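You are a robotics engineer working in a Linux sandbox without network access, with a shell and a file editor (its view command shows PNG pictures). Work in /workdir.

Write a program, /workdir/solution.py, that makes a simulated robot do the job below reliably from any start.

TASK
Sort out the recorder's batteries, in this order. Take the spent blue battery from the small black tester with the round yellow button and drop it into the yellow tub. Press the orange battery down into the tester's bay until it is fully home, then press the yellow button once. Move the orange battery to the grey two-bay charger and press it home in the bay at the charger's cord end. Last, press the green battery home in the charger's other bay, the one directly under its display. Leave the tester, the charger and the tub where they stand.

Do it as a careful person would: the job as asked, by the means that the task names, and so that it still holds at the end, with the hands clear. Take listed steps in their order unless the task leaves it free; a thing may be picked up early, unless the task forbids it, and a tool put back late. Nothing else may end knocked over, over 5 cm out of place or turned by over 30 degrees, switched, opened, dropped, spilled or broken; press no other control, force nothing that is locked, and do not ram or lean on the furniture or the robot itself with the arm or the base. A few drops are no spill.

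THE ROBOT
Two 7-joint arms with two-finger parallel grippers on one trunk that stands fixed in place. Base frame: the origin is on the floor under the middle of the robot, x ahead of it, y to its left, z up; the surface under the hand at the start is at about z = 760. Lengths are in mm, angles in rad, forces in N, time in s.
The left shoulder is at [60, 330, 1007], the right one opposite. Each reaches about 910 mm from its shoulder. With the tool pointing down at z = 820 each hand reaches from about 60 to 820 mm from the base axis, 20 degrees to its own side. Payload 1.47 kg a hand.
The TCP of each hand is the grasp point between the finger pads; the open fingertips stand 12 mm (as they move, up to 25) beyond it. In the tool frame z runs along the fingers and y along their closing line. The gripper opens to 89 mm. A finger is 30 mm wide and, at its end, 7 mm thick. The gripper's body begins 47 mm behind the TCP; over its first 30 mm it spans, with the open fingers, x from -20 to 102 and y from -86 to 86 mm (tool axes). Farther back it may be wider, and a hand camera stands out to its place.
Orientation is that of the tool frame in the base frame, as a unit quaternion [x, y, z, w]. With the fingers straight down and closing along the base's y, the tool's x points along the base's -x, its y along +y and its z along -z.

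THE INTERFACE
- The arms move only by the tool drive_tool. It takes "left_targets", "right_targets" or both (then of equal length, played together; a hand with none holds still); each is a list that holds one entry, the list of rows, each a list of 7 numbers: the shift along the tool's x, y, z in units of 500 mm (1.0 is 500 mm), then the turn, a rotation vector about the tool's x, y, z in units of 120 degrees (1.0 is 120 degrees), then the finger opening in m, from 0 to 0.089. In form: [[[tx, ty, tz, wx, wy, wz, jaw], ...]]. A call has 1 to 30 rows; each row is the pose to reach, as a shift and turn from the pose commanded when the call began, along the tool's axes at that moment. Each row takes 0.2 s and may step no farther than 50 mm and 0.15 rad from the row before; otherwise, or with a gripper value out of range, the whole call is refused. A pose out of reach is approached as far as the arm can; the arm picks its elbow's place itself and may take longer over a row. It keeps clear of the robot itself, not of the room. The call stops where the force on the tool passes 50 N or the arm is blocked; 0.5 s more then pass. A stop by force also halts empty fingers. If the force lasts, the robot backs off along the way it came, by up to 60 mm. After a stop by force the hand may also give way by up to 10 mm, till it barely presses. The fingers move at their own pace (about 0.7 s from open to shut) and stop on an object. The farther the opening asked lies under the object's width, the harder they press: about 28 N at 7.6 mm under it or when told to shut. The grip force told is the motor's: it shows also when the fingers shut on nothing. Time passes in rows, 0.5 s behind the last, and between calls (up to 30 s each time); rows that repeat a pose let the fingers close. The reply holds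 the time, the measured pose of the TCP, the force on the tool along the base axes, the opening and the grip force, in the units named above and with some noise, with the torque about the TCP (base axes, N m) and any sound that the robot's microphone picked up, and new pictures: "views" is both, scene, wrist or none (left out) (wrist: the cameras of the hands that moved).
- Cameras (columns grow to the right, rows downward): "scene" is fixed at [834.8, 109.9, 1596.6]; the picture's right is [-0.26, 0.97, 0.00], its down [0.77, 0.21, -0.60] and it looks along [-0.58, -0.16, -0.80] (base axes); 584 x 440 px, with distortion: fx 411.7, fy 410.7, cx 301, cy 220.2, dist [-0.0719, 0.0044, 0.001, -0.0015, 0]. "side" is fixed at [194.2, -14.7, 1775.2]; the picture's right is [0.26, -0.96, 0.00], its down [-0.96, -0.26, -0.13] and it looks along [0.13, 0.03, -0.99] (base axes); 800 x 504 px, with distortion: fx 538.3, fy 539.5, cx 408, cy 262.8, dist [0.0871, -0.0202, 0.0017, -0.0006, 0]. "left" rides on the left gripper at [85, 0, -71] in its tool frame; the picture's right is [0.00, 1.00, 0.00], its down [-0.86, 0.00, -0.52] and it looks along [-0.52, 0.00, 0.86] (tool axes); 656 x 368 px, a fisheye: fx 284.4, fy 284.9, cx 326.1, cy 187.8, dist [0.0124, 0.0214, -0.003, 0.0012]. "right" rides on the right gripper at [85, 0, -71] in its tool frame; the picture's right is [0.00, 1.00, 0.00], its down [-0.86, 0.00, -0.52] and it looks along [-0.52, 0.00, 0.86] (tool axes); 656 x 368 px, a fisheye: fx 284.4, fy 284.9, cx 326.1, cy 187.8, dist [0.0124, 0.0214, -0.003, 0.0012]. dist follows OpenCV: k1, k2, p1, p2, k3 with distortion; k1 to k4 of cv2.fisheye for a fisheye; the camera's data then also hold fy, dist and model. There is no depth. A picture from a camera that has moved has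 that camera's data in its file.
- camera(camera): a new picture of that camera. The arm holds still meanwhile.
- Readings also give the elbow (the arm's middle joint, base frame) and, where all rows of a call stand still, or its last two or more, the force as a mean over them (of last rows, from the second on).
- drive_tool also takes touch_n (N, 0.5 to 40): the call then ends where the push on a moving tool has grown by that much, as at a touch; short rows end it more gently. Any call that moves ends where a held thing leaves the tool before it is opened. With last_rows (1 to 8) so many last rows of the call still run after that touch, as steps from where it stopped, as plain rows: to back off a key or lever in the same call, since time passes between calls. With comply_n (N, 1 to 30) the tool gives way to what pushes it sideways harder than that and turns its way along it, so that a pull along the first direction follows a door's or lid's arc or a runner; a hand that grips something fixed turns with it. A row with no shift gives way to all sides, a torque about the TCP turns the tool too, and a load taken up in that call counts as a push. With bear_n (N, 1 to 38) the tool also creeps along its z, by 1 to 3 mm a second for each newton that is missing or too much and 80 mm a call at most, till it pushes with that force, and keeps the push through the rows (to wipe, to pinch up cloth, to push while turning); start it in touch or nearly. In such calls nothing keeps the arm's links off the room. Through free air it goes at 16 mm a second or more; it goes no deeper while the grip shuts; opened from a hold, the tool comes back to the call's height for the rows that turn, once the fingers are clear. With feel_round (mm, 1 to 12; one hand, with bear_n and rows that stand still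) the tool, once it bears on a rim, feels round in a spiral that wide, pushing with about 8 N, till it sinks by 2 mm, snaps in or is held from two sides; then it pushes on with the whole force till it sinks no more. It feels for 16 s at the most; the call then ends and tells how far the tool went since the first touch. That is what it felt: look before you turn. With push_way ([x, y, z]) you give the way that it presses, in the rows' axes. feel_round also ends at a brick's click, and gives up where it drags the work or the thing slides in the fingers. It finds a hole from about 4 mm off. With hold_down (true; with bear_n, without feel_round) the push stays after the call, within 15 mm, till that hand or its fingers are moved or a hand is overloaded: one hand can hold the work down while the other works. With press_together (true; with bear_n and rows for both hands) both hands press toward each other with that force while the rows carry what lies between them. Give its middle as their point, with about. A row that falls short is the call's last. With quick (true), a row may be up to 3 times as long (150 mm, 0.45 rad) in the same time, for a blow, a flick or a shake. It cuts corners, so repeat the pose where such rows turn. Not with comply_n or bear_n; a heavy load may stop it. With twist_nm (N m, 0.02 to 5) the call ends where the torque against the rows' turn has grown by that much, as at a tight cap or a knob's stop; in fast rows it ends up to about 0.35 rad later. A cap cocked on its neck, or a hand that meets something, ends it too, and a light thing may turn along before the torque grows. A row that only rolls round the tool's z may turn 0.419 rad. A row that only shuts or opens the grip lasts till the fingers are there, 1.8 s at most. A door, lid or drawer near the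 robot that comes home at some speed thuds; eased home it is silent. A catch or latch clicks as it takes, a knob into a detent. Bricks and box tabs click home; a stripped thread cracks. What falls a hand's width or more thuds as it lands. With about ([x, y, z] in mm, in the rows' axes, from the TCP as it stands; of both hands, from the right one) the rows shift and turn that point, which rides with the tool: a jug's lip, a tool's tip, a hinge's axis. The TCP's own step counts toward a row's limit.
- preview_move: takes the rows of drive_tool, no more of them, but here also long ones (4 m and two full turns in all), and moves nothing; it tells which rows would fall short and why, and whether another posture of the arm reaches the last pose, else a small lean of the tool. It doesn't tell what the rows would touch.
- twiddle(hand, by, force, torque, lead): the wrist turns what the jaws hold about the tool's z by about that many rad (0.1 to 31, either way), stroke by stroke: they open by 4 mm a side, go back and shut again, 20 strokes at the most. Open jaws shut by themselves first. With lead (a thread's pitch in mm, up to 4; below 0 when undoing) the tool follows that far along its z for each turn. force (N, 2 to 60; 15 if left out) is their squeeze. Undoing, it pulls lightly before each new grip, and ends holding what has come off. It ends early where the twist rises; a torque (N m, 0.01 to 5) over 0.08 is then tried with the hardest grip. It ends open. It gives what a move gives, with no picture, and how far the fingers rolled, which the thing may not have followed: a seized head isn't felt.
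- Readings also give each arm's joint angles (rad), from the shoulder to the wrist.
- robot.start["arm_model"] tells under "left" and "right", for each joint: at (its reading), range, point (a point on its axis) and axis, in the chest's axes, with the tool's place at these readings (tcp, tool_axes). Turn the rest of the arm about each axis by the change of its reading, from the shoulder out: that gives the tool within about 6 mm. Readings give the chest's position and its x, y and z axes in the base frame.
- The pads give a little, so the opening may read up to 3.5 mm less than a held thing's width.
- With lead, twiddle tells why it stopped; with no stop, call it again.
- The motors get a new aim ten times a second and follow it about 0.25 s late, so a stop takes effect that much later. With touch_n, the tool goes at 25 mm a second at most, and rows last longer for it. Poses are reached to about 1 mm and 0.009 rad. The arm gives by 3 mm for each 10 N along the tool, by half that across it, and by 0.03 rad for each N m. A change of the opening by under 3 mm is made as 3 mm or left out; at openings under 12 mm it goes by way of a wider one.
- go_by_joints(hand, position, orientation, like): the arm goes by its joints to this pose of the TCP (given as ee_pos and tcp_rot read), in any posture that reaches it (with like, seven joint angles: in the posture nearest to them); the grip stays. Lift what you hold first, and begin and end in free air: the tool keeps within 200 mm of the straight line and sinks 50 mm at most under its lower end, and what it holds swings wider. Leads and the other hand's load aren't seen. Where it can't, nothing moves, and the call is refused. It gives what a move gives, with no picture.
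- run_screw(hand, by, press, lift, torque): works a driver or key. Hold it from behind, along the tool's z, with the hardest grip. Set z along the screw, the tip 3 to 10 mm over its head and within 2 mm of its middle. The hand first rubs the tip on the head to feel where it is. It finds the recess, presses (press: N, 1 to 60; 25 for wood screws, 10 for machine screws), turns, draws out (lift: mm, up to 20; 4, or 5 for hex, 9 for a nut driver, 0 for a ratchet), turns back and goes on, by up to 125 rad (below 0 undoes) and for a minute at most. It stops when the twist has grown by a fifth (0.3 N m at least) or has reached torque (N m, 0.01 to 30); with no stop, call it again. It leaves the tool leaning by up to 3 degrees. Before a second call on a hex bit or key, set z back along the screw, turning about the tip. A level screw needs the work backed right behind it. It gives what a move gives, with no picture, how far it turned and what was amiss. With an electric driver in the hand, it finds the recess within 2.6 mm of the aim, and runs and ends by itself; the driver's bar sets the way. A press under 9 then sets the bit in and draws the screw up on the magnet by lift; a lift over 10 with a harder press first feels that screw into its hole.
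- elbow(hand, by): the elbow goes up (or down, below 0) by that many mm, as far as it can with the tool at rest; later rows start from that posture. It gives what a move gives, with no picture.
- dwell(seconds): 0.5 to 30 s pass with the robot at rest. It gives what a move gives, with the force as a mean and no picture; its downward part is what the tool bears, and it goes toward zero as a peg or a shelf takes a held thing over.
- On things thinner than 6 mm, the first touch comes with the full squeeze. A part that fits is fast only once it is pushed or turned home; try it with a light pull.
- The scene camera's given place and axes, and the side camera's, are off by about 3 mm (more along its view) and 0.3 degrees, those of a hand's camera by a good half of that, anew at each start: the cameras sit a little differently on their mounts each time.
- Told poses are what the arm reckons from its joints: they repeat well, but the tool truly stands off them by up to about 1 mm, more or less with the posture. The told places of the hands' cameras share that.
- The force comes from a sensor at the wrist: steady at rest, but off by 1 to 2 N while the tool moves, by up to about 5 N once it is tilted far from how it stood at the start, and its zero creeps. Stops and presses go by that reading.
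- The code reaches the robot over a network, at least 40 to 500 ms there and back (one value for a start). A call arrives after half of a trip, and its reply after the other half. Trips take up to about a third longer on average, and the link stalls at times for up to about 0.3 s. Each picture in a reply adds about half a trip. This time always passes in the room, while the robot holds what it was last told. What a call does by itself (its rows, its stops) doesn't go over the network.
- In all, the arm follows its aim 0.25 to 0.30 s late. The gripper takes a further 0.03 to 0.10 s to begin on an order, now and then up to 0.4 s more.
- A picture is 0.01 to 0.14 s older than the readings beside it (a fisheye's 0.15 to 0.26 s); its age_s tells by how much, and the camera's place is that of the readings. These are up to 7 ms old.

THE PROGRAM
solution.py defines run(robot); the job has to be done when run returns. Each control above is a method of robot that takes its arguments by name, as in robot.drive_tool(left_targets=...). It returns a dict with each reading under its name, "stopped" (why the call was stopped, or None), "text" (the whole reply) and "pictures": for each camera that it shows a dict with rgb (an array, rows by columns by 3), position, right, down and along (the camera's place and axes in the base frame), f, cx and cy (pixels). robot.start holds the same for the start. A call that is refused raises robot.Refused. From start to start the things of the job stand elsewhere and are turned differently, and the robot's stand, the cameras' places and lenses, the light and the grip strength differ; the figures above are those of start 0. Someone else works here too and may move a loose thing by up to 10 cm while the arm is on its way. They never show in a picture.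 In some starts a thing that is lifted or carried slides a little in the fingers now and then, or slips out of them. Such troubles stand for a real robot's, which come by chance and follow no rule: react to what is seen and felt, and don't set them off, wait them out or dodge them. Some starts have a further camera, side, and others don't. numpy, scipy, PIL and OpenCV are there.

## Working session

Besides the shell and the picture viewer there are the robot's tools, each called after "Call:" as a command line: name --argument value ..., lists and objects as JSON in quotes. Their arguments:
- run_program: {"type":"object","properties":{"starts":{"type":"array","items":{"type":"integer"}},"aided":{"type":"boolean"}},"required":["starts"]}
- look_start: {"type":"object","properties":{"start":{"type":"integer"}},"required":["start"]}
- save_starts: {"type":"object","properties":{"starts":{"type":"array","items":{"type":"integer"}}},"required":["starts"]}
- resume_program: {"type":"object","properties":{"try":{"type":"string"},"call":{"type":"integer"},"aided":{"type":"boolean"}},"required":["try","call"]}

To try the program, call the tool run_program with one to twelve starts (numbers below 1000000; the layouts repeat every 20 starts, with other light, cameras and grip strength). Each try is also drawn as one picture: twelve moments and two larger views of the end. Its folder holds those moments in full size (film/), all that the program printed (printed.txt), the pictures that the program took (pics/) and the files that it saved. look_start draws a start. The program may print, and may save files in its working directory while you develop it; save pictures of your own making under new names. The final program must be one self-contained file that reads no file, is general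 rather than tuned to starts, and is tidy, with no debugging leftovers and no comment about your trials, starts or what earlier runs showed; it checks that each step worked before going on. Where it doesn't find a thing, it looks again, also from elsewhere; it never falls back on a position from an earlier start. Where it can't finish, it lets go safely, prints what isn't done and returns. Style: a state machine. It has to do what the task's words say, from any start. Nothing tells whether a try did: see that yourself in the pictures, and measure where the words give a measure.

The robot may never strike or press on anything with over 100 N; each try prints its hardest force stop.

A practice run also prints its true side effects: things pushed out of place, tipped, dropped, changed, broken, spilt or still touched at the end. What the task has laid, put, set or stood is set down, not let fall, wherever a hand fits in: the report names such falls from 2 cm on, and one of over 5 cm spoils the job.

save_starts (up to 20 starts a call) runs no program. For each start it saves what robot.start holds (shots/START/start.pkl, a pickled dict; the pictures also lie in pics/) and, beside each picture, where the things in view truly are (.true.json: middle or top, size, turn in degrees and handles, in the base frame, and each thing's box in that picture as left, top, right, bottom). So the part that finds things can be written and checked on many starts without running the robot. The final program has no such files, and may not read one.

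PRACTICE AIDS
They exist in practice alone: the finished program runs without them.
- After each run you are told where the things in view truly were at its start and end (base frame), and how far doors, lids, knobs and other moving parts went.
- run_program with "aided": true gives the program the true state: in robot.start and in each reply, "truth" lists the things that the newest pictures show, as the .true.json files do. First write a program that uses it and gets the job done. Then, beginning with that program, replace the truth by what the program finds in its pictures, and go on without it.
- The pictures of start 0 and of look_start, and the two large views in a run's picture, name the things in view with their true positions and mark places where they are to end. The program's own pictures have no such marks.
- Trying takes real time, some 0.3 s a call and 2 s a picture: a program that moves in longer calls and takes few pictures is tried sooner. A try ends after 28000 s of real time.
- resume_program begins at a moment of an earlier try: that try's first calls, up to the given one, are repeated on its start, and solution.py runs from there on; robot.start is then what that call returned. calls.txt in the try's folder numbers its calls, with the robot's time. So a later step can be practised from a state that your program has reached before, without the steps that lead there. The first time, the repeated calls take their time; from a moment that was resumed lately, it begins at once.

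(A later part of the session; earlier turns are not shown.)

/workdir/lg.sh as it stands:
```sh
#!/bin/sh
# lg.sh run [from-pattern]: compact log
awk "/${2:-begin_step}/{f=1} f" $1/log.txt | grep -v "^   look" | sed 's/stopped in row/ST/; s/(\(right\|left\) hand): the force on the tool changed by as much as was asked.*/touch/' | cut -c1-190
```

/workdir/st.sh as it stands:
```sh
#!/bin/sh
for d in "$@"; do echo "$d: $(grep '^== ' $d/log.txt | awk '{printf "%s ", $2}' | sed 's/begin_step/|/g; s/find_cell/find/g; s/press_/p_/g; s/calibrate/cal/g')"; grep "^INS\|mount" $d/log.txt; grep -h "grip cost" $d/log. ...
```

```bash
cd /workdir; cat src/e_plan.py
```

```text
# ---------------------------------------------------------------- keeping clear

class Hold(namedtuple('Hold', 'offset turn width')):
    """How a cell sits in the fingers: its middle in tool axes, its yaw less the heading."""

    def stance(self, pose, lean=0.0):
        """The stance that has the cell at this pose."""
        stance = Stance(pose[:3], pose[3] - self.turn, lean)
        return stance.shifted(-stance.axes @ self.offset)

    def pose(self, stance):
        return np.r_[stance.position + stance.axes @ self.offset, stance.heading + self.turn, 0.0]

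    @property
    def by_ends(self):
        return self.width > 2 * Cell.radius + 1


Grip = namedtuple('Grip', 'cost stance hold opening resting direct')
FINGER = ((0, 7), (10, 8.5), (20, 10), (30, 12), (41, 17.5), (50, 24), (61, 34), (77, 42))


def hand_points(opening):
    """Points on the fingers (first on their tips), the gripper's body and its camera."""
    fingers = [(x, sign * (opening / 2 + share * thickness), fingertip(opening) - rise)
               for (rise, thickness), x, sign, share in product(FINGER, (-15, 0, 15), (-1, 1), (0.2, 1))]
    body = list(product(range(-20, 105, 15), (-35, 0, 35), [-47]))
    return np.array(fingers + body + list(product((-40, 40), (-55, 0, 55), [-80])))


def bare_wood(view):
    red, green, blue = np.moveaxis(cv2.blur(view.rgb, (3, 3)) + 8, -1, 0)
    wood = (red > 1.31 * green) & (red > green + 10) & (green < 2.6 * blue + 0.6 * (red - green))
    return cv2.erode(wood.astype(np.float32), np.ones((3, 3)))


class Table:
    """Where the job's things are, and which room the latest pictures show to be empty."""

    def __init__(self):
        self.poses, self.clearings = {}, []

    def spot(self, thing, view, centre, half=110.0):
        """Look for a thing at and round a pose, and note where it is if it is there."""
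        for seen in sightings(thing, view, centre, half, [centre]):
            if seen.score >= thing.sure[0] and seen.support >= thing.sure[1]:
                self.poses[thing] = seen.pose
                return True
        return False

    def settle(self, cell, pose):
        """Note a cell's pose, at the height of the table or of a bay if it lies there."""
        z = max(pose[2], TABLE + cell.radius)
        for device in (TESTER, CHARGER):
            for bay in device.bays:
                seat = device.seat(self.poses[device], bay)
                if np.linalg.norm(pose[:2] - seat[:2]) < 4 and abs(np.sin(pose[3] - seat[3])) < 0.12:
                    z = seat[2]
        self.poses[cell] = np.r_[pose[:2], z, pose[3], 0.0]

    def note(self, view):
        """Take in what a picture shows of the bare table and of the things that stand on it."""
        self.clearings.append((view, bare_wood(view)))
        for thing in (TUB, TESTER, CHARGER):
            if thing in self.poses and view.grain(self.poses[thing][:3]) < 1.2:
                self.spot(thing, view, self.poses[thing])

    def top(self, points, margin, cell):
        """The height of the known things under these points, apart from one cell."""
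        top = np.full(len(points), TABLE)
        for thing, pose in self.poses.items():
            if thing is not cell:
                u, v, _ = ((points - pose[:3]) @ axes_of(pose)).T
                top = np.maximum(top, thing.top(pose, u, v, margin))
        return top

    def crowding(self, stance, opening, cell):
        """How far the hand reaches into known things, and how much unseen room it takes.

        A point is surely in empty room if some picture shows bare wood behind it.
        """
        points = stance.position + hand_points(opening) @ stance.axes.T
        height = points[:, 2] - TABLE
        tight, loose = (self.top(points, margin, cell) - points[:, 2] for margin in (2.5, 9.0))
        empty = np.zeros(len(points))
        for view, wood in self.clearings:
            empty = np.fmax(empty, view.sample(points[None], wood)[0])
        unseen = (1 - empty) * np.clip((95 - height) / 60, 0, 1) * (loose + height < 1)
        body = np.maximum(tight[96:] + 6, 0).sum()
        return np.maximum(tight[:96], 0).sum() + body, 0.5 * unseen.sum() + 0.7 * np.sum(loose > 0)

    def low_way(self, path, opening, cell):
        """The path again, at heights that just clear what stands along it."""
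        def clearing_height(stance):
            for z in np.arange(LOW, CLEAR - 15, 15):
                if max(self.crowding(stance.at_height(z - 12), opening + 20, cell)) < 3:
                    return z
            return CLEAR - 10

        heights = np.array([clearing_height(stance) for stance in path])
        heights[-1] = max(heights[-1], path[-1].position[2])
        rows = np.arange(len(path))
        heights = (heights - 15 * np.maximum(np.abs(rows[:, None] - rows) - 1, 0)).max(1)
        return [stance.at_height(z) for stance, z in zip(path, heights)]

    def grips(self, cell):
        """Ways to take a cell, by its ends or by its sides, with what speaks against each."""
        pose, ends, sides = self.poses[cell], Cell.length, 2 * Cell.radius
        options = [(ends, *rest) for rest in product(
            (np.pi / 2, -np.pi / 2), (0, 0.2, -0.2, 0.4, -0.4, 0.6), (0, 6, -6, 11, -11), (62, 57))]
        options += [(sides, *rest) for rest in product((0, np.pi), [0], (0, 10, -10), (32, 22))]
        for width, turn, lean, slide, opening in options:
            wanted = 1.7 if width == ends else 4.0
            hold = Hold(np.array([slide, 0, fingertip(width) - wanted]), turn, width)
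            stance = hold.stance(pose, lean)
            tips = stance.position + np.vstack([hand_points(opening)[:12],
                                                hand_points(width)[:12]]) @ stance.axes.T
            lack = (self.top(tips, 2.5, cell) + 0.3 - tips[:, 2]).max() / np.cos(lean)
            back = np.clip(lack, 0, 9)
            stance, hold = stance.backed(back), hold._replace(offset=hold.offset + back * UP)
            clash, doubt = self.crowding(stance, opening, cell)
            cost = (20 * clash + doubt + 2 * back + 30 * max(0.0, back - wanted - 4)
                    + 8 * abs(lean) + 0.3 * abs(slide) + 2 * (opening < width + 9) + 3 * (turn < 0))
            yield Grip(cost, stance, hold, opening, lack > -1, width == ends and abs(slide) < 7)

    def best_grip(self, cell, hand, seat, barred):
        """The best grip in reach. One that cannot bring the cell to `seat` costs a regrip."""
        best = None
        for grip in sorted(self.grips(cell), key=lambda grip: grip.cost):
            if best and best.cost <= grip.cost:
                break
            direct = grip.direct and (seat is None or hand.reaches(grip.hold.stance(seat)))
            cost = grip.cost + 30 * (not direct) + 25 * sum(
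                abs(wrap(grip.stance.heading - stance.heading)) < 0.5
                and abs(grip.stance.lean - stance.lean) < 0.3 for stance in barred)
            if (not best or cost < best.cost) and all(
                    hand.reaches(grip.stance.backed(back)) for back in (0, 120)):
                best = grip._replace(cost=cost, direct=direct)
        if not best:
            raise OutOfReach(f'the {cell.name} is out of reach')
        return best

    def free_place(self, cell, hand, toward):
        """A bare place to lay the held cell, turned so that it is easy to take by its ends."""
        places = []
        for x, y in product(np.arange(380, 681, 20), np.arange(-300, 301, 20)):
            point = np.array([x, y, TABLE + Cell.radius])
            yaw = hand.bearing(point) + hand.hold.turn - wrap(hand.hold.turn - np.pi / 2) / 2
            pose = np.r_[point, yaw, 0]
            regrip = Hold(fingertip(Cell.length) * UP, np.pi / 2, Cell.length).stance(pose)
            cost = (np.linalg.norm(point[:2] - hand.position[:2]) + np.linalg.norm(point[:2] - toward[:2])) / 80
            for stance, opening in ((hand.hold.stance(pose), 10), (regrip, 45), (regrip, 85)):
                clash, doubt = self.crowding(stance.backed(2), opening, cell)
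                cost += 20 * clash + doubt
            places.append((cost, pose))
        for _, pose in sorted(places, key=lambda place: place[0]):
            if hand.reaches(hand.hold.stance(pose)):
                return pose
        raise OutOfReach('there is no free place in reach')
```

```bash
cd /workdir; cat src/f_job.py; cat dev/debug.py
```

```text
# ---------------------------------------------------------------- the job

State = Enum('State', 'SURVEY CALIBRATE BEGIN_STEP FIND_CELL AIM GRASP SET_ASIDE DROP CHECK_TUB '
                      'INSERT PRESS_HOME PRESS_KEY FINAL_CHECK RECOVER GIVE_UP DONE')
Step = namedtuple('Step', 'cell goal bay words')
STEPS = (Step(BLUE, TUB, None, 'drop the blue battery into the tub'),
         Step(ORANGE, TESTER, 'bay', 'press the orange battery home in the tester'),
         Step(None, TESTER, None, 'press the yellow button once'),
         Step(ORANGE, CHARGER, 'cord bay', 'press the orange battery home at the cord end'),
         Step(GREEN, CHARGER, 'display bay', 'press the green battery home under the display'))
LOOKOUTS = [np.array([x, y, TABLE]) for x, y in product((380, 660), (-300, 0, 300))]
MOST_VISITS = 16


class Job:
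    """The state machine. Each state is a method that returns the next state."""

    def __init__(self, robot):
        self.robot, self.table = robot, Table()
        self.hands = [Hand(robot, 'right'), Hand(robot, 'left')]
        self.hand = self.hands[0]
        self.first_views = [View(picture) for picture in robot.start['pictures'].values()]
        self.todo, self.visits = list(STEPS), Counter()
        self.view = self.grip = None
        self.barred, self.aims, self.presses = [], 0, 0
        self.dropped = self.rechecked = False

    def run(self):
        state = State.SURVEY
        while state is not State.DONE:
            self.visits[state] += 1
            if self.visits[state] > MOST_VISITS:
                state = State.GIVE_UP
            try:
                state = getattr(self, state.name.lower())()
            except (Trouble, self.robot.Refused) as trouble:
                print(f'{state.name}: {trouble}')
                if isinstance(trouble, Slipped):
                    self.table.poses[self.step.cell] = np.r_[self.hand.position[:2], TABLE + 8, 0, 0]
                if state is State.GIVE_UP:
                    state = State.DONE
                elif isinstance(trouble, Lost) and self.visits[State.RECOVER] > 2:
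                    state = State.GIVE_UP
                else:
                    state = State.RECOVER

    @property
    def step(self):
        return self.todo[0]

    def seat(self, step):
        return step.goal.seat(self.table.poses[step.goal], step.bay) if step.bay else None

    def is_in_bay(self, step):
        pose, seat = self.table.poses[step.cell], self.seat(step)
        return np.linalg.norm(pose[:2] - seat[:2]) < 4 and abs(wrap(pose[3] - seat[3])) < 0.12

    def step_done(self):
        self.todo.pop(0)
        self.visits.clear()
        return State.BEGIN_STEP

    # ------------------------------------------------------------ looking and moving

    def use(self, hand):
        for other in self.hands:
            if other is not hand:
                other.park()
        self.hand = hand

    def use_nearest(self, *points):
        if not self.hand.hold:
            self.use(min(self.hands, key=lambda hand: max(map(hand.distance, points))
                         - 40 * (hand is self.hand)))

    def look_over(self, point, z=CLEAR, lean=0.25):
        self.hand.travel(self.hand.easiest(lambda heading: looking_at(point, z, heading, lean)))
        self.view = self.hand.look()
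        return self.view

    def fixed_views(self):
        return [View(self.robot.camera(camera=name)['pictures'][name])
                for name in ('scene', 'side') if name in self.robot.start['pictures']]

    def outlooks(self, near):
        """Fresh pictures of the whole table, in batches, beginning near a point."""
        for point in [near] + sorted(LOOKOUTS, key=lambda point: np.linalg.norm(point - near)):
            try:
                self.use_nearest(point)
                yield [self.look_over(point, 990, 0.45)]
            except OutOfReach:
                pass
            if point is near:
                self.hand.park()
                yield self.fixed_views()

    def hints(self, thing):
        """Places where a thing may be: where it was last seen, then where pictures suggest."""
        def suggested(views):
            found = [seen for view in views for seen in sightings(thing, view, MIDDLE, 450)]
            found.sort(key=lambda seen: -seen.score * seen.support)
            places = []
            for seen in found:
                if seen.score * seen.support > 0.3 and all(
                        np.linalg.norm(seen.pose[:2] - place[:2]) > 60 for place in places):
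                    places.append(seen.pose)
            return places

        near = self.table.poses.get(thing)
        hints = suggested(self.first_views)[:1] if near is None else [near]
        yield from hints
        for views in self.outlooks(np.r_[hints[0][:2], TABLE] if hints else MIDDLE):
            yield from suggested(views)[:2]

    def locate(self, thing, *partners):
        """Find a thing from close above, with the hand that also suits these other places."""
        for hint in self.hints(thing):
            try:
                self.use_nearest(hint, *partners)
                if self.table.spot(thing, self.look_over(hint), hint):
                    return self.table.poses[thing]
            except OutOfReach:
                pass
        raise Lost(f'the {thing.name} is not to be seen')

    def carry(self, goal):
        """Carry the held cell over a stance, no higher than the things on the way ask for."""
        hand = self.hand
        hand.rise(LOW)
        way = self.table.low_way(hand.line(goal, 15), hand.width, self.step.cell)
        if way[0].position[2] > hand.position[2] + 15:
            hand.rise(way[0].position[2])
        elif way[0].position[2] < hand.position[2] - 15:
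            hand.move(hand.stance.at_height(way[0].position[2]), 20)
        hand.follow([stance.at_height(low.position[2])
                     for stance, low in zip(hand.line(goal, 15, len(way)), way)])

    def sees_goal(self):
        """Look at the step's goal. Tells whether it stands where it was believed to."""
        goal = self.step.goal
        believed, self.view = self.table.poses[goal], self.hand.look()
        if not self.table.spot(goal, self.view, believed):
            self.locate(goal)
        moved = self.table.poses[goal] - believed
        return np.linalg.norm(moved[:2]) < 12 and (goal is TUB or abs(wrap(moved[3])) < 0.2)

    def measure_hold(self):
        """Note where the cell truly sits in the fingers, in case it has slid."""
        hand, cell = self.hand, self.step.cell
        expected = hand.hold.pose(hand.stance)
        fits = [fit(cell, [self.view], expected - np.r_[0, 0, sunk, 0, 0],
                    (0.5, 1.5, 3, 0.03, 0.03), (4, 2.5, 1.5)) for sunk in (0, 3, -3, 6, 9)]
        best = max(fits, key=lambda found: found.support * min(1, likeness(cell, self.view, found.pose)))
        if best.support >= 0.7:
            offset = hand.stance.axes.T @ (best.pose[:3] - hand.position)
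            hand.hold = hand.hold._replace(offset=offset * [1, 0, 1])

    def lay_down(self):
        """Set the held cell down on a bare part of the table."""
        hand, cell = self.hand, self.step.cell
        pose = self.table.free_place(cell, hand, self.table.poses[self.step.goal])
        stance = hand.hold.stance(pose)
        self.carry(stance)
        hand.feel(stance.backed(-3), 3.0, 14)
        self.table.poses[cell] = pose
        hand.release(hand.width + 10)
        hand.rise(CLEAR)

    # ------------------------------------------------------------ the states

    def survey(self):
        self.use(self.hand)
        for thing in (CHARGER, TESTER, TUB):
            if thing not in self.table.poses:
                self.locate(thing)
        self.table.poses[BLUE] = TESTER.seat(self.table.poses[TESTER], 'bay')
        return State.CALIBRATE

    def calibrate(self):
        """Find how a hand's camera sits on its mount, by looking at the charger from all round."""
        waiting = [hand for hand in self.hands if hand.mount is None]
        if not waiting:
            return State.BEGIN_STEP
        self.use(self.hand if self.hand in waiting else waiting[0])
        hand, pose, views, points = self.hand, self.table.poses[CHARGER], [], []
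        for turn, z, lean in ((-1.6, 870, 0.1), (0, 930, 0.25), (1.6, 870, 0.1), (0, 870, 0)):
            hand.travel(looking_at(pose, z, hand.bearing(pose) + turn, lean))
            view = hand.look()
            if self.table.spot(CHARGER, view, pose, 30):
                views.append(view)
                points.append(self.table.poses[CHARGER][:3])
        if len(views) >= 3:
            mount, disagreement = mount_from(views, points, TABLE + CHARGER.height)
            if disagreement < 1.3 + 0.2 * self.visits[State.CALIBRATE]:
                hand.mount = mount
                return State.CALIBRATE
        self.locate(CHARGER)
        return State.CALIBRATE

    def begin_step(self):
        if not self.todo:
            return State.FINAL_CHECK
        self.barred = []
        return State.FIND_CELL if self.step.cell else State.PRESS_KEY

    def find_cell(self):
        step, table = self.step, self.table
        try:
            pose = self.locate(step.cell, table.poses[step.goal])
        except Lost:
            if step.goal is TUB and self.dropped:
                return self.step_done()
            raise
        table.clearings, self.aims = [], 0
        table.note(self.view)
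        table.settle(step.cell, pose)
        if step.goal is TUB and np.linalg.norm(pose[:2] - table.poses[TUB][:2]) < 35:
            return self.step_done()
        return State.PRESS_HOME if step.bay and self.is_in_bay(step) else State.AIM

    def aim(self):
        """Choose a grip, go over it and look again, till the choice stands."""
        hand, cell, table = self.hand, self.step.cell, self.table
        if not self.aims:
            for view in self.fixed_views():
                table.note(view)
        self.grip = table.best_grip(cell, hand, self.seat(self.step), self.barred)
        ready = self.grip.stance.backed(110)
        if self.aims and (self.aims > 2 or np.abs(ready.axes - hand.axes).max() < 0.08):
            return State.GRASP
        self.aims += 1
        hand.travel(ready)
        believed, view = table.poses[cell], hand.look()
        table.note(view)
        found = fit(cell, [self.view, view], believed, (5, 5, 6, 0.15, 0.05), (5, 2.5, 1.5))
        if found.support < 0.55 or likeness(cell, view, found.pose) < 0.2:
            return State.FIND_CELL
        table.settle(cell, found.pose)
        self.visits[State.AIM] -= 1
        return State.AIM

    def grasp(self):
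        hand, grip = self.hand, self.grip
        if grip.cost > 200:
            self.barred.append(grip.stance)
            raise Trouble(f'there is no room for the fingers at the {self.step.cell.name}')
        hand.jaw = grip.opening
        hand.travel(grip.stance.backed(110))
        hand.feel(grip.stance.backed(-4 if grip.resting else 0), 4.0, 14)
        short = (grip.stance.position - hand.position) @ grip.stance.axes[:, 2]
        if short > 2.5:
            self.barred.append(grip.stance)
            raise Trouble('something is in the way of the fingers')
        hand.grip(0)
        if not -4.5 < hand.width - grip.hold.width < 2:
            hand.grip(grip.opening)
            raise Trouble(f'the fingers missed the {self.step.cell.name}')
        short = (grip.stance.position - hand.position) @ grip.stance.axes[:, 2]
        hand.hold = grip.hold._replace(offset=grip.hold.offset + short * UP)
        hand.rise(LOW)
        return self.delivery()

    def delivery(self):
        if not self.grip.direct or self.hand.width < Cell.length - 6:
            return State.SET_ASIDE
        return State.DROP if self.step.goal is TUB else State.INSERT

    def set_aside(self):
        self.lay_down()
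        self.barred = []
        return State.FIND_CELL

    def drop(self):
        hand = self.hand
        over = hand.easiest(lambda heading: Stance(np.r_[self.table.poses[TUB][:2], CLEAR], heading, 0))
        self.carry(over)
        if not self.sees_goal():
            return State.DROP
        over = over._replace(position=np.r_[self.table.poses[TUB][:2], 885])
        hand.move(over)
        if hand.feel(over.at_height(840), 3.0, 3) and hand.position[2] > 850:
            raise Trouble('the battery does not go into the tub')
        hand.release(hand.width + 5)
        self.dropped = True
        hand.grip(30)
        hand.rise(CLEAR)
        return State.CHECK_TUB

    def check_tub(self):
        pose = self.locate(TUB)
        return self.step_done() if TUB.shows_blue(self.view, pose) else State.FIND_CELL

    def insert(self):
        """Lower the cell into its bay, trying a little farther along it where it meets the rim."""
        hand, step = self.hand, self.step
        heading = hand.hold.stance(self.seat(step)).heading
        display = placed(self.table.poses[step.goal], (0, step.goal.anchor[1], 0))
        lookout = Stance(np.r_[display[:2], TABLE + step.goal.height + 65], heading, 0)
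        lookout = lookout.shifted(-50 * lookout.axes[:, 0])
        if not hand.reaches(lookout):
            return State.SET_ASIDE
        self.carry(lookout)
        if hand.position[2] > lookout.position[2] + 3:
            hand.feel(lookout, 5.0, 3)
        if not self.sees_goal():
            return State.INSERT
        self.measure_hold()
        seat = self.seat(step)
        on_rim = hand.hold.stance(seat).backed(Cell.radius + 2.45)
        hand.move(on_rim.at_height(hand.position[2]), 20)
        for shift in (0, 0.9, -0.9, 0, 1.8, -1.8, 2.7, -2.7):
            trial = on_rim.shifted(shift * axes_of(seat)[:, 0])
            if hand.feel(trial.backed(4), 4.0, 3):
                raise Trouble('something is in the way over the bay')
            hand.move(trial.backed(3.5))
            hand.feel(trial.backed(-10), 2.5, 13.5)
            if on_rim.position[2] - hand.position[2] > 2.8:
                break
            hand.move(trial.backed(5))
        else:
            if self.visits[State.INSERT] % 2:
                return State.INSERT
            hand.feel(on_rim.backed(-10), 2.5, 15)
        self.table.poses[step.cell] = seat
        hand.release(hand.width + 6)
        hand.rise(CLEAR)
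        return State.FIND_CELL

    def press_home(self):
        """Press on the cell with shut fingers; their height then tells whether it is home."""
        hand, seat = self.hand, self.seat(self.step)
        home = Stance(seat[:3] + (Cell.radius + fingertip(0)) * UP, seat[3] - np.pi / 2, 0)
        hand.jaw = 0
        hand.travel(home.backed(30))
        for force in (18.0, 32.0):
            hand.move(home.backed(10))
            touched = hand.feel(home.backed(-14), force, 24)
            if touched and abs(hand.position[2] - home.position[2] - 0.5) < 2.3:
                hand.rise(CLEAR)
                return self.step_done()
            if hand.position[2] < home.position[2]:
                raise Trouble(f'the {self.step.cell.name} is not in its bay')
        hand.rise(CLEAR)
        return State.AIM

    def press_key(self):
        """Press the button, and again only if there was neither a click nor a reading."""
        pose, hand = self.locate(TESTER), self.hand
        if self.presses and TESTER.shows_reading(self.view, pose):
            return self.step_done()
        if self.presses >= 3:
            return State.GIVE_UP
        key = np.r_[placed(pose, (*TESTER.key, 0))[:2], TABLE + TESTER.height + fingertip(0)]
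        down = Stance(key, pose[3] - np.pi / 2, 0)
        hand.jaw = 0
        hand.travel(down.backed(30))
        hand.move(down.backed(7))
        self.presses += 1
        hand.feel(down.backed(-12), (8.0, 18.0, 34.0)[self.presses - 1], 19, retreat=20)
        if 'click' in hand.reply['text']:
            return self.step_done()
        return State.PRESS_KEY

    def final_check(self):
        """See that both cells still lie in the charger, and take the hands away."""
        self.look_over(self.table.poses[CHARGER])
        self.table.note(self.view)
        for step in STEPS[-2:]:
            if not self.table.spot(step.cell, self.view, self.seat(step), 30) or not self.is_in_bay(step):
                self.todo.append(step)
        if self.todo and not self.rechecked:
            self.rechecked = True
            return State.BEGIN_STEP
        for hand in self.hands:
            hand.park()
        print('The job is done.')
        return State.DONE

    def recover(self):
        self.hand.rise(LOW if self.hand.hold else CLEAR)
        self.hand.wait(1.5)
        if any(hand.mount is None for hand in self.hands):
            return State.SURVEY
        if not self.todo:
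            return State.FINAL_CHECK
        if self.hand.hold:
            return self.delivery()
        if self.step.goal is TUB:
            return State.CHECK_TUB
        return State.FIND_CELL if self.step.cell else State.PRESS_KEY

    def give_up(self):
        for step in self.todo:
            print(f'Not done: {step.words}.')
        if self.hand.hold:
            self.lay_down()
        for hand in self.hands:
            hand.park()
        return State.DONE


def run(robot):
    Job(robot).run()


# ---- development only
import time as _t
np.set_printoptions(precision=1, suppress=True, linewidth=220)
_log = open('log.txt', 'w')
def L(*a): print(*a, file=_log, flush=True)
def _wrap_state(name):
    f = getattr(Job, name)
    def g(self):
        L(f"== {name} t={self.hand.reply['clock']:.0f} {self.hand.side} todo={len(self.todo)}")
        return f(self)
    setattr(Job, name, g)
for _s in State:
    if _s is not State.DONE: _wrap_state(_s.name.lower())
_drive = Hand.drive
def _d(self, path, **o):
    try:
        return _drive(self, path, **o)
    finally:
        r = self.reply; g = path[-1]
        extra = [l for l in r['text'].split('\n') if l.startswith('heard') or 'reach' in l]
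        L(f"   {self.side[0]} {len(path)} zmax {max(s.position[2] for s in path):.0f} to {g.position} h{np.degrees(wrap(g.heading)):.0f} l{g.lean:.2f} err {self.position-g.position} w{self.width} q7 {self.joints[6]:.1f}", o or '', (r['stopped'] or '')[:90], *extra)
Hand.drive = _d
_sight = sightings
def sightings(thing, view, centre, half, g=()):
    t = _t.time(); S = _sight(thing, view, centre, half, g)
    L(f'   see {thing.name} {half} {_t.time()-t:.1f}s', *[f'{s.pose[:3]} {np.degrees(s.pose[3]):.1f} s{s.score:.2f} u{s.support:.2f};' for s in S[:2]])
    return S
_fit = fit
def fit(thing, views, pose, spread, reaches):
    f = _fit(thing, views, pose, spread, reaches)
    if len(views) > 1: L(f'   fit {thing.name} {f.pose[:3]} {np.degrees(f.pose[3:])} u{f.support:.2f} like {likeness(thing, views[-1], f.pose):.2f}')
    if spread[0] == 0.5: L(f'      held {axes_of(pose).T @ (f.pose[:3]-pose[:3])} z {f.pose[2]:.1f} u{f.support:.2f} like {likeness(thing, views[-1], f.pose):.2f}')
    return f
_mf = mount_from
def mount_from(*a):
    m, d = _mf(*a); L('   mount', m*[1,1,1,1e3,1e3,1e3], f'{d:.2f}'); return m, d
_bg = Table.best_grip
def _b(self, *a):
    t = _t.time(); g = _bg(self, *a)
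    L(f'   grip cost {g.cost:.1f} {g.stance.position} turn {np.degrees(g.hold.turn):.0f} lean {g.stance.lean} off {g.hold.offset} open {g.opening} rest {g.resting} direct {g.direct} {_t.time()-t:.1f}s')
    return g
Table.best_grip = _b
_mh = Job.measure_hold
def _m(self):
    a = self.hand.hold.offset; _mh(self); L('   hold', a, '->', self.hand.hold.offset)
Job.measure_hold = _m
_look = Hand.look
def _l(self):
    v = _look(self); L('   look'); return v
Hand.look = _l

_feel = Hand.feel
def _f(self, goal, force, slow, retreat=0.0):
    r = _feel(self, goal, force, slow, retreat)
    if force == 2.5:
        job = _job[0]; seat = job.seat(job.step); p = self.hold.pose(self.stance)
        d = axes_of(seat).T @ (p[:3] - seat[:3])
        L(f'INS {self.side} {job.step.cell.name[:5]} {job.step.goal.name} u {d[0]:.2f} v {d[1]:.2f} w {d[2]:.2f} heldu {_job[1]:.2f} touched {r}')
    return r
Hand.feel = _f
_job = [None, 0]
def _m(self):
    _job[0] = self; hand = self.hand; a = hand.hold.offset; e = hand.hold.pose(hand.stance)
    _mh(self); L('   hold', a, '->', hand.hold.offset)
    p = hand.hold.pose(hand.stance)
    _job[1] = (axes_of(p).T @ (_fit(self.step.cell, [self.view], p, (1, 1.5, 3, .03, .03), (2, 1.5)).pose[:3] - p[:3]))[0]
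Job.measure_hold = _m
```

```bash
cd /workdir; ls runs | tail -8; ./st.sh runs/016_*; ./lg.sh runs/016_start13 | tail -75
```

```text
012_start3
013_start3
014_start3
015_start3
016_start10
016_start13
016_start5
016_start8
runs/016_start10: survey cal cal cal | find aim aim grasp drop check_tub | find aim aim grasp insert find p_home | p_key | find aim aim grasp insert find p_home | find aim aim grasp insert find p_home | final_check 
   mount [-0.7  0.4  2.  -1.4 -0.  -0. ] 0.31
   mount [-0.6  0.4  2.2 -1.3 -0.3 -0.1] 0.25
INS right orang tester u -0.14 v 0.01 w 4.34 heldu 0.28 touched True
INS right orang charger u -0.26 v 0.21 w -1.10 heldu 0.36 touched False
INS left green charger u -0.11 v 0.13 w 2.68 heldu 0.50 touched True
   grip cost 2.6 [437.9 -86.  788. ] turn 90 lean 0 off [-6.   0.  20.8] open 62 rest False direct True 0.2s
   grip cost 1.9 [437.8 -85.8 788.7] turn 90 lean 0 off [-6.   0.  20.8] open 62 rest False direct True 0.2s
runs/016_start13: survey cal cal cal | find aim aim grasp drop check_tub | find aim aim grasp insert find p_home | p_key | find aim aim grasp insert find p_home | find aim aim grasp insert find p_home | final_check 
   mount [-1.4 -0.2  1.6  0.1 -0.2 -0.1] 0.20
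   mount [ 0.1 -0.6  1.5  0.2  0.6  0.2] 0.18
INS right orang tester u -0.50 v 0.30 w 3.80 heldu 0.37 touched True
INS right orang charger u 0.58 v -0.35 w -0.25 heldu 0.41 touched False
INS left green charger u 0.01 v -0.43 w 4.17 heldu 1.13 touched True
   grip cost 4.9 [466.6  63.9 789.6] turn -90 lean 0 off [ 0.   0.  20.8] open 62 rest False direct True 0.2s
   grip cost 4.6 [466.4  63.8 788. ] turn -90 lean 0 off [ 0.   0.  20.8] open 62 rest False direct True 0.2s
runs/016_start5: survey cal cal cal | find aim aim grasp drop check_tub | find aim aim grasp insert find p_home | p_key | find aim aim grasp insert find p_home | find aim aim grasp insert find p_home | final_check 
   mount [ 0.9 -1.3 -0.5  0.8  0.2  0.1] 0.17
   mount [ 1.5  1.3  0.3 -1.1  0.8  0.2] 0.28
INS right orang tester u 0.08 v 0.02 w 3.83 heldu -0.32 touched True
INS right orang charger u 0.13 v -0.68 w 8.80 heldu -0.65 touched True
INS right orang charger u 1.04 v -0.59 w 5.50 heldu -0.65 touched True
INS left green charger u -0.17 v -0.10 w 3.08 heldu 0.36 touched True
runs/016_start8: survey cal cal cal | find aim aim grasp drop check_tub | find aim aim grasp insert find p_home | p_key | find aim aim grasp insert find p_home | find aim aim grasp insert find p_home | final_check 
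   mount [-0.7  1.   1.1 -0.5 -0.6 -0.2] 0.30
   mount [ 1.5  0.4  0.2 -0.4  0.8  0.2] 0.30
INS right orang tester u 0.31 v -0.49 w 1.84 heldu -0.28 touched True
INS right orang charger u -0.02 v -0.54 w -0.20 heldu -0.32 touched False
INS left green charger u 0.15 v -0.16 w 3.08 heldu 0.05 touched True
   grip cost 1.6 [449.4 -57.8 787.6] turn 90 lean -0.2 off [ 0.   0.  20.8] open 62 rest False direct True 0.1s
   grip cost 1.6 [449.5 -57.9 789.3] turn 90 lean -0.2 off [ 0.   0.  20.8] open 62 rest False direct True 0.1s
   see tub 110.0 0.0s [ 231.5 -146.6  845.4] -8.0 s0.24 u0.12;
   see tester 110.0 0.2s [ 488.9 -192.   781.1] 90.3 s1.15 u1.00; [ 488.8 -192.   781.2] 90.3 s1.15 u1.00;
   see charger 110.0 0.3s [414.8 -50.6 787.6] 93.9 s1.20 u0.79; [414.8 -50.6 787.6] 93.9 s1.20 u0.79;
== press_home t=280 right todo=2
   r 6 zmax 905 to [387.  -52.5 905. ] h4 l0.00 err [ 0.3 -0.1  0. ] w0.0 q7 0.6  
   r 2 zmax 875 to [387.  -52.5 845.9] h4 l0.00 err [-0.8  0.6  0.5] w0.0 q7 0.7  
   r 1 zmax 826 to [387.  -52.5 825.9] h4 l0.00 err [-0.  -0.3 -0.1] w0.0 q7 0.7  
   r 20 zmax 825 to [387.  -52.5 801.9] h4 l0.00 err [ 2.   0.7 13.9] w0.0 q7 0.7 {'touch_n': 18.0} ST 17 touch
   r 5 zmax 905 to [388.3 -51.8 905. ] h4 l0.01 err [-1.4 -0.7  0.2] w0.0 q7 0.6  
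== begin_step t=293 right todo=1
== find_cell t=293 right todo=1
   see green battery 450 1.6s [466.1  69.5 768.2] -123.0 s1.25 u1.00; [471.7  78.2 784.6] -122.9 s1.25 u1.00;
   see green battery 450 0.9s [466.3  63.8 768.6] -124.5 s1.23 u0.91; [457.7  53.  785.6] -124.4 s1.22 u0.91;
   see green battery 450 1.2s [466.   61.6 768.2] -121.4 s0.86 u1.00; [459.3  61.6 783.7] -124.3 s0.97 u0.82;
   see green battery 450 2.8s [463.1  64.7 768.4] -120.4 s0.66 u1.00; [453.8  61.9 785.9] -120.7 s0.62 u1.00;
   r 10 zmax 1050 to [ 330. -350. 1050.] h0 l0.00 err [ 0.3  1.3 -0.4] w0.0 q7 0.0  
   l 9 zmax 1034 to [406.2  91.3 905. ] h-20 l0.25 err [-0.2  0.8 -1.4] w88.8 q7 0.2  
   see green battery 110.0 0.6s [466.6  63.9 768.8] -123.3 s1.25 u1.00; [466.5  63.9 766.9] -123.2 s1.25 u0.91;
   see tester 110.0 0.1s [ 489.  -192.   780.6] 90.0 s-1.10 u0.50;
   see charger 110.0 0.5s [415.6 -49.3 788.2] 93.8 s1.22 u0.83; [415.6 -49.3 788.2] 93.8 s1.22 u0.83;
== aim t=308 left todo=1
   grip cost 4.9 [466.6  63.9 789.6] turn -90 lean 0 off [ 0.   0.  20.8] open 62 rest False direct True 0.2s
   l 3 zmax 902 to [466.6  63.9 899.6] h-33 l0.00 err [-0.1 -0.9  0.2] w88.8 q7 0.1  
   see tester 110.0 0.1s [ 488.9 -192.   781.1] 90.3 s-1.10 u0.00;
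   see charger 110.0 0.5s [414.9 -50.  786.5] 93.8 s1.23 u0.64; [414.9 -50.  786.5] 93.8 s1.23 u0.64;
   fit green battery [466.4  63.8 766.6] [-123.2   -0.1] u0.91 like 1.26
== aim t=316 left todo=1
   grip cost 4.6 [466.4  63.8 788. ] turn -90 lean 0 off [ 0.   0.  20.8] open 62 rest False direct True 0.2s
== grasp t=316 left todo=1
   l 1 zmax 898 to [466.4  63.8 898. ] h-33 l0.00 err [-1.  -0.1  0.4] w62.0 q7 0.1  
   l 15 zmax 874 to [466.4  63.8 788. ] h-33 l0.00 err [ 0.6 -0.1  0.2] w62.0 q7 0.2 {'touch_n': 4.0} 
   l 5 zmax 788 to [467.   63.7 788.2] h-33 l0.00 err [0.2 0.6 0.4] w50.4 q7 0.2  
   l 3 zmax 835 to [467.1  64.4 835. ] h-33 l0.00 err [-0.5  0.1 -0.8] w50.4 q7 0.1  
== insert t=330 left todo=1
   l 19 zmax 852 to [487.8 -45.2 852. ] h-176 l0.00 err [ 1.  -0.1  0.1] w50.4 q7 -2.0  
   see charger 110.0 0.5s [458.5 -36.3 787.3] -48.6 s0.86 u0.24; [447.8 -30.5 788.6] 121.4 s0.60 u0.33;
   l 3 zmax 905 to [488.7 -45.2 905. ] h-176 l0.00 err [-0.3  0.4  0.4] w50.4 q7 -2.1  
   l 16 zmax 905 to [383.    5.3 905. ] h-60 l0.25 err [ 0.8  1.4 -0.2] w50.4 q7 -0.5  
   see charger 110.0 0.5s [415.2 -49.7 787.9] 93.9 s1.21 u0.83; [415.2 -49.7 787.9] 93.9 s1.21 u0.83;
      held [ 1.1 -0.4 -0.7] z 883.5 u0.82 like 1.08
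      held [ 1.1 -0.4  2.2] z 883.5 u0.82 like 1.08
      held [ 1.1 -0.4 -3.7] z 883.5 u0.82 like 1.08
      held [ 1.1 -0.8  5.9] z 884.1 u0.91 like 1.11
      held [ 1.1 -1.   8.6] z 883.8 u0.91 like 1.14
   hold [ 0.   0.  21.5] -> [-0.8  0.  21.4]
   l 16 zmax 905 to [408.6 -50.1 905. ] h-176 l0.00 err [-0.2 -0.9 -0.4] w50.4 q7 -2.0  
   l 6 zmax 884 to [408.6 -50.1 819.5] h-176 l0.00 err [-0.1 -0.1  0.3] w50.4 q7 -1.9 {'touch_n': 4.0} 
   l 1 zmax 819 to [408.6 -50.1 819. ] h-176 l0.00 err [ 0.3 -0.2 -0.1] w50.4 q7 -1.9  
   l 11 zmax 818 to [408.6 -50.1 805.5] h-176 l0.00 err [0.5 0.  4.6] w50.4 q7 -1.9 {'touch_n': 2.5} 
INS left green charger u 0.01 v -0.43 w 4.17 heldu 1.13 touched True
   l 5 zmax 810 to [409.1 -50.1 810.1] h-176 l0.00 err [-0.2  0.2  0. ] w56.4 q7 -1.9  
   l 5 zmax 905 to [409.1 -49.9 905. ] h-176 l0.00 err [-0.8  0.5  0.1] w56.4 q7 -2.0  
== find_cell t=366 left todo=1
   l 12 zmax 981 to [367.4 159.  980.7] h-84 l-0.00 err [-0.5 -0.7  0.9] w56.4 q7 -1.3  
   l 11 zmax 1050 to [ 330.  350. 1050.] h0 l0.00 err [0.  0.8 0. ] w56.4 q7 -0.5  
   r 9 zmax 1034 to [360.5 -91.1 905. ] h40 l0.25 err [-0.1 -0.1  0.3] w0.0 q7 -0.1  
   see green battery 110.0 0.4s [410.3 -49.8 780.4] 93.2 s1.16 u1.00; [410.3 -49.8 779.4] 93.1 s1.16 u1.00;
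   see tub 110.0 0.0s [ 231.4 -147.1  845.3] -8.0 s-0.26 u0.12;
   see tester 110.0 0.1s [ 488.6 -191.8  781.6] 90.3 s1.16 u1.00; [ 488.6 -191.8  781.5] 90.3 s1.16 u1.00;
   see charger 110.0 0.3s [415.1 -50.3 787.9] 94.3 s1.19 u0.81; [414.9 -47.6 788.5] 93.9 s1.20 u0.74;
== press_home t=377 right todo=1
   r 5 zmax 905 to [409.4 -50.8 905. ] h4 l0.00 err [ 0.5 -0.2  0.1] w0.0 q7 0.6  
   r 2 zmax 876 to [409.4 -50.8 845.9] h4 l0.00 err [-0.9 -0.3  1.1] w0.0 q7 0.6  
   r 1 zmax 826 to [409.4 -50.8 825.9] h4 l0.00 err [-0.4 -0.  -1. ] w0.0 q7 0.6  
   r 20 zmax 825 to [409.4 -50.8 801.9] h4 l0.00 err [ 1.5  0.9 14. ] w0.0 q7 0.7 {'touch_n': 18.0} ST 18 touch
   r 5 zmax 905 to [410.7 -49.9 905. ] h4 l0.00 err [-1.1 -0.5  0.1] w0.0 q7 0.6  
== begin_step t=391 right todo=0
== final_check t=391 right todo=0
   r 5 zmax 905 to [366.2 -91.4 905. ] h40 l0.25 err [-0.6  0.3 -0.5] w0.0 q7 -0.2  
   see tub 110.0 0.0s [ 234.5 -146.7  845.7] -8.0 s-0.27 u0.12;
   see tester 110.0 0.3s [ 488.5 -191.3  781.7] 90.5 s1.16 u1.00; [ 488.4 -191.1  781.9] 90.5 s1.16 u1.00;
   see charger 110.0 0.5s [416.4 -49.1 788. ] 94.2 s1.19 u0.79; [416.4 -49.2 787.9] 94.3 s1.19 u0.79;
   see orange battery 30 0.3s [388.1 -50.  780.5] 94.1 s1.26 u1.00; [388.2 -50.1 782. ] 94.0 s1.26 u1.00;
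   see green battery 30 0.3s [410.8 -49.5 785.3] 92.4 s1.06 u1.00; [411.  -46.9 762. ] 91.6 s1.11 u0.82;
   r 9 zmax 1050 to [ 330. -350. 1050.] h0 l0.00 err [0.3 0.2 1. ] w0.0 q7 -0.0  
```

```bash
cd /workdir; ls runs/016_start13 runs/016_start13/film; ls runs/016_start13/pics | tr '\n' ' '; cat runs/016_start13/printed.txt; cat dev/mont.py; tail -70 runs/016_start13/calls.txt | cut -c1-150
```

```text
runs/016_start13:
calls.txt
film
film.png
log.txt
pics
printed.txt
solution.py

runs/016_start13/film:
00_0s.png
01_28s.png
02_47s.png
03_70s.png
04_95s.png
05_122s.png
06_148s.png
07_182s.png
08_232s.png
09_284s.png
10_328s.png
11_400s.png
000_left.json 000_left.png 000_right.json 000_right.png 000_scene.json 000_scene.png 000_side.json 000_side.png 007_right.json 007_right.png 011_right.json 011_right.png 015_right.json 015_right.png 020_right.json 020_right.png 025_right.json 025_right.png 030_right.json 030_right.png 037_right.json 037_right.png 045_left.json 045_left.png 050_left.json 050_left.png 055_left.json 055_left.png 062_left.json 062_left.png 068_right.json 068_right.png 069_scene.json 069_scene.png 070_side.json 070_side.png 073_right.json 073_right.png 083_right.json 083_right.png 093_right.json 093_right.png 097_right.json 097_right.png 098_scene.json 098_scene.png 099_side.json 099_side.png 102_right.json 102_right.png 111_right.json 111_right.png 123_right.json 123_right.png 132_right.json 132_right.png 141_right.json 141_right.png 142_scene.json 142_scene.png 143_side.json 143_side.png 146_right.json 146_right.png 154_right.json 154_right.png 164_right.json 164_right.png 175_left.json 175_left.png 176_scene.json 176_scene.png 177_side.json 177_side.png 180_left.json 180_left.png 188_left.json 188_left.png 192_left.json 192_left.png 206_right.json 206_right.png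 215_right.json 215_right.png The job is done.
import sys,cv2,numpy as np
# usage: mont.py out cols scale [crop x0,y0,x1,y1 or -] files...
out,cols,sc,crop=sys.argv[1],int(sys.argv[2]),float(sys.argv[3]),sys.argv[4]
ims=[]
for f in sys.argv[5:]:
    im=cv2.imread(f)
    if crop!='-':
        x0,y0,x1,y1=map(int,crop.split(',')); im=im[y0:y1,x0:x1]
    im=cv2.resize(im,None,fx=sc,fy=sc,interpolation=cv2.INTER_CUBIC)
    cv2.putText(im,f.split('/')[-1][:-4],(3,14),0,0.5,(0,255,255),1)
    ims.append(im)
h=max(i.shape[0] for i in ims); w=max(i.shape[1] for i in ims)
ims=[cv2.copyMakeBorder(i,0,h-i.shape[0],0,w-i.shape[1],0) for i in ims]
while len(ims)%cols: ims.append(ims[0]*0)
cv2.imwrite(out,np.vstack([np.hstack(ims[k:k+cols]) for k in range(0,len(ims),cols)]))
111 235.2 s drive_tool
112 236.7 s dwell
113 237.2 s camera
114 239.0 s camera
115 239.7 s camera
116 242.0 s drive_tool
117 243.5 s dwell
118 244.0 s camera
119 246.8 s drive_tool
120 254.6 s drive_tool
121 256.7 s drive_tool
122 258.2 s drive_tool
123 261.5 s drive_tool
124 262.9 s dwell
125 263.5 s camera
126 265.2 s drive_tool
127 267.7 s drive_tool
128 268.9 s drive_tool
129 272.1 s drive_tool
130 274.1 s drive_tool
131 276.1 s drive_tool
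132 278.3 s drive_tool
133 279.8 s dwell
134 280.3 s camera
135 283.8 s drive_tool
136 285.2 s drive_tool
137 286.4 s drive_tool
138 290.8 s drive_tool
139 292.8 s drive_tool
140 303.2 s drive_tool
141 306.8 s drive_tool
142 308.3 s dwell
143 308.7 s camera
144 310.6 s camera
145 311.4 s camera
146 314.3 s drive_tool
147 315.8 s dwell
148 316.2 s camera
149 319.0 s drive_tool
150 326.2 s drive_tool
151 328.3 s drive_tool
152 329.9 s drive_tool
153 334.8 s drive_tool
154 336.3 s dwell
155 336.8 s camera
156 339.1 s drive_tool
157 343.4 s drive_tool
158 344.9 s dwell
159 345.4 s camera
160 350.4 s drive_tool
161 355.1 s drive_tool
162 356.3 s drive_tool
163 359.2 s drive_tool
164 361.2 s dwell
165 363.9 s drive_tool
166 366.0 s drive_tool
167 369.4 s drive_tool
168 372.6 s drive_tool
169 375.6 s drive_tool
170 377.1 s dwell
171 377.6 s camera
172 380.8 s drive_tool
173 383.0 s drive_tool
174 384.2 s drive_tool
175 388.7 s drive_tool
176 390.7 s drive_tool
177 392.8 s drive_tool
178 394.3 s dwell
179 394.9 s camera
180 399.4 s drive_tool
```

```bash
cd /workdir; P=runs/016_start13/pics; python dev/mont.py /tmp/m.png 2 1.2 - $P/175_left.png $P/180_left.png $P/188_left.png $P/192_left.png $P/206_right.png $P/215_right.png
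```

```text
(no output)
```

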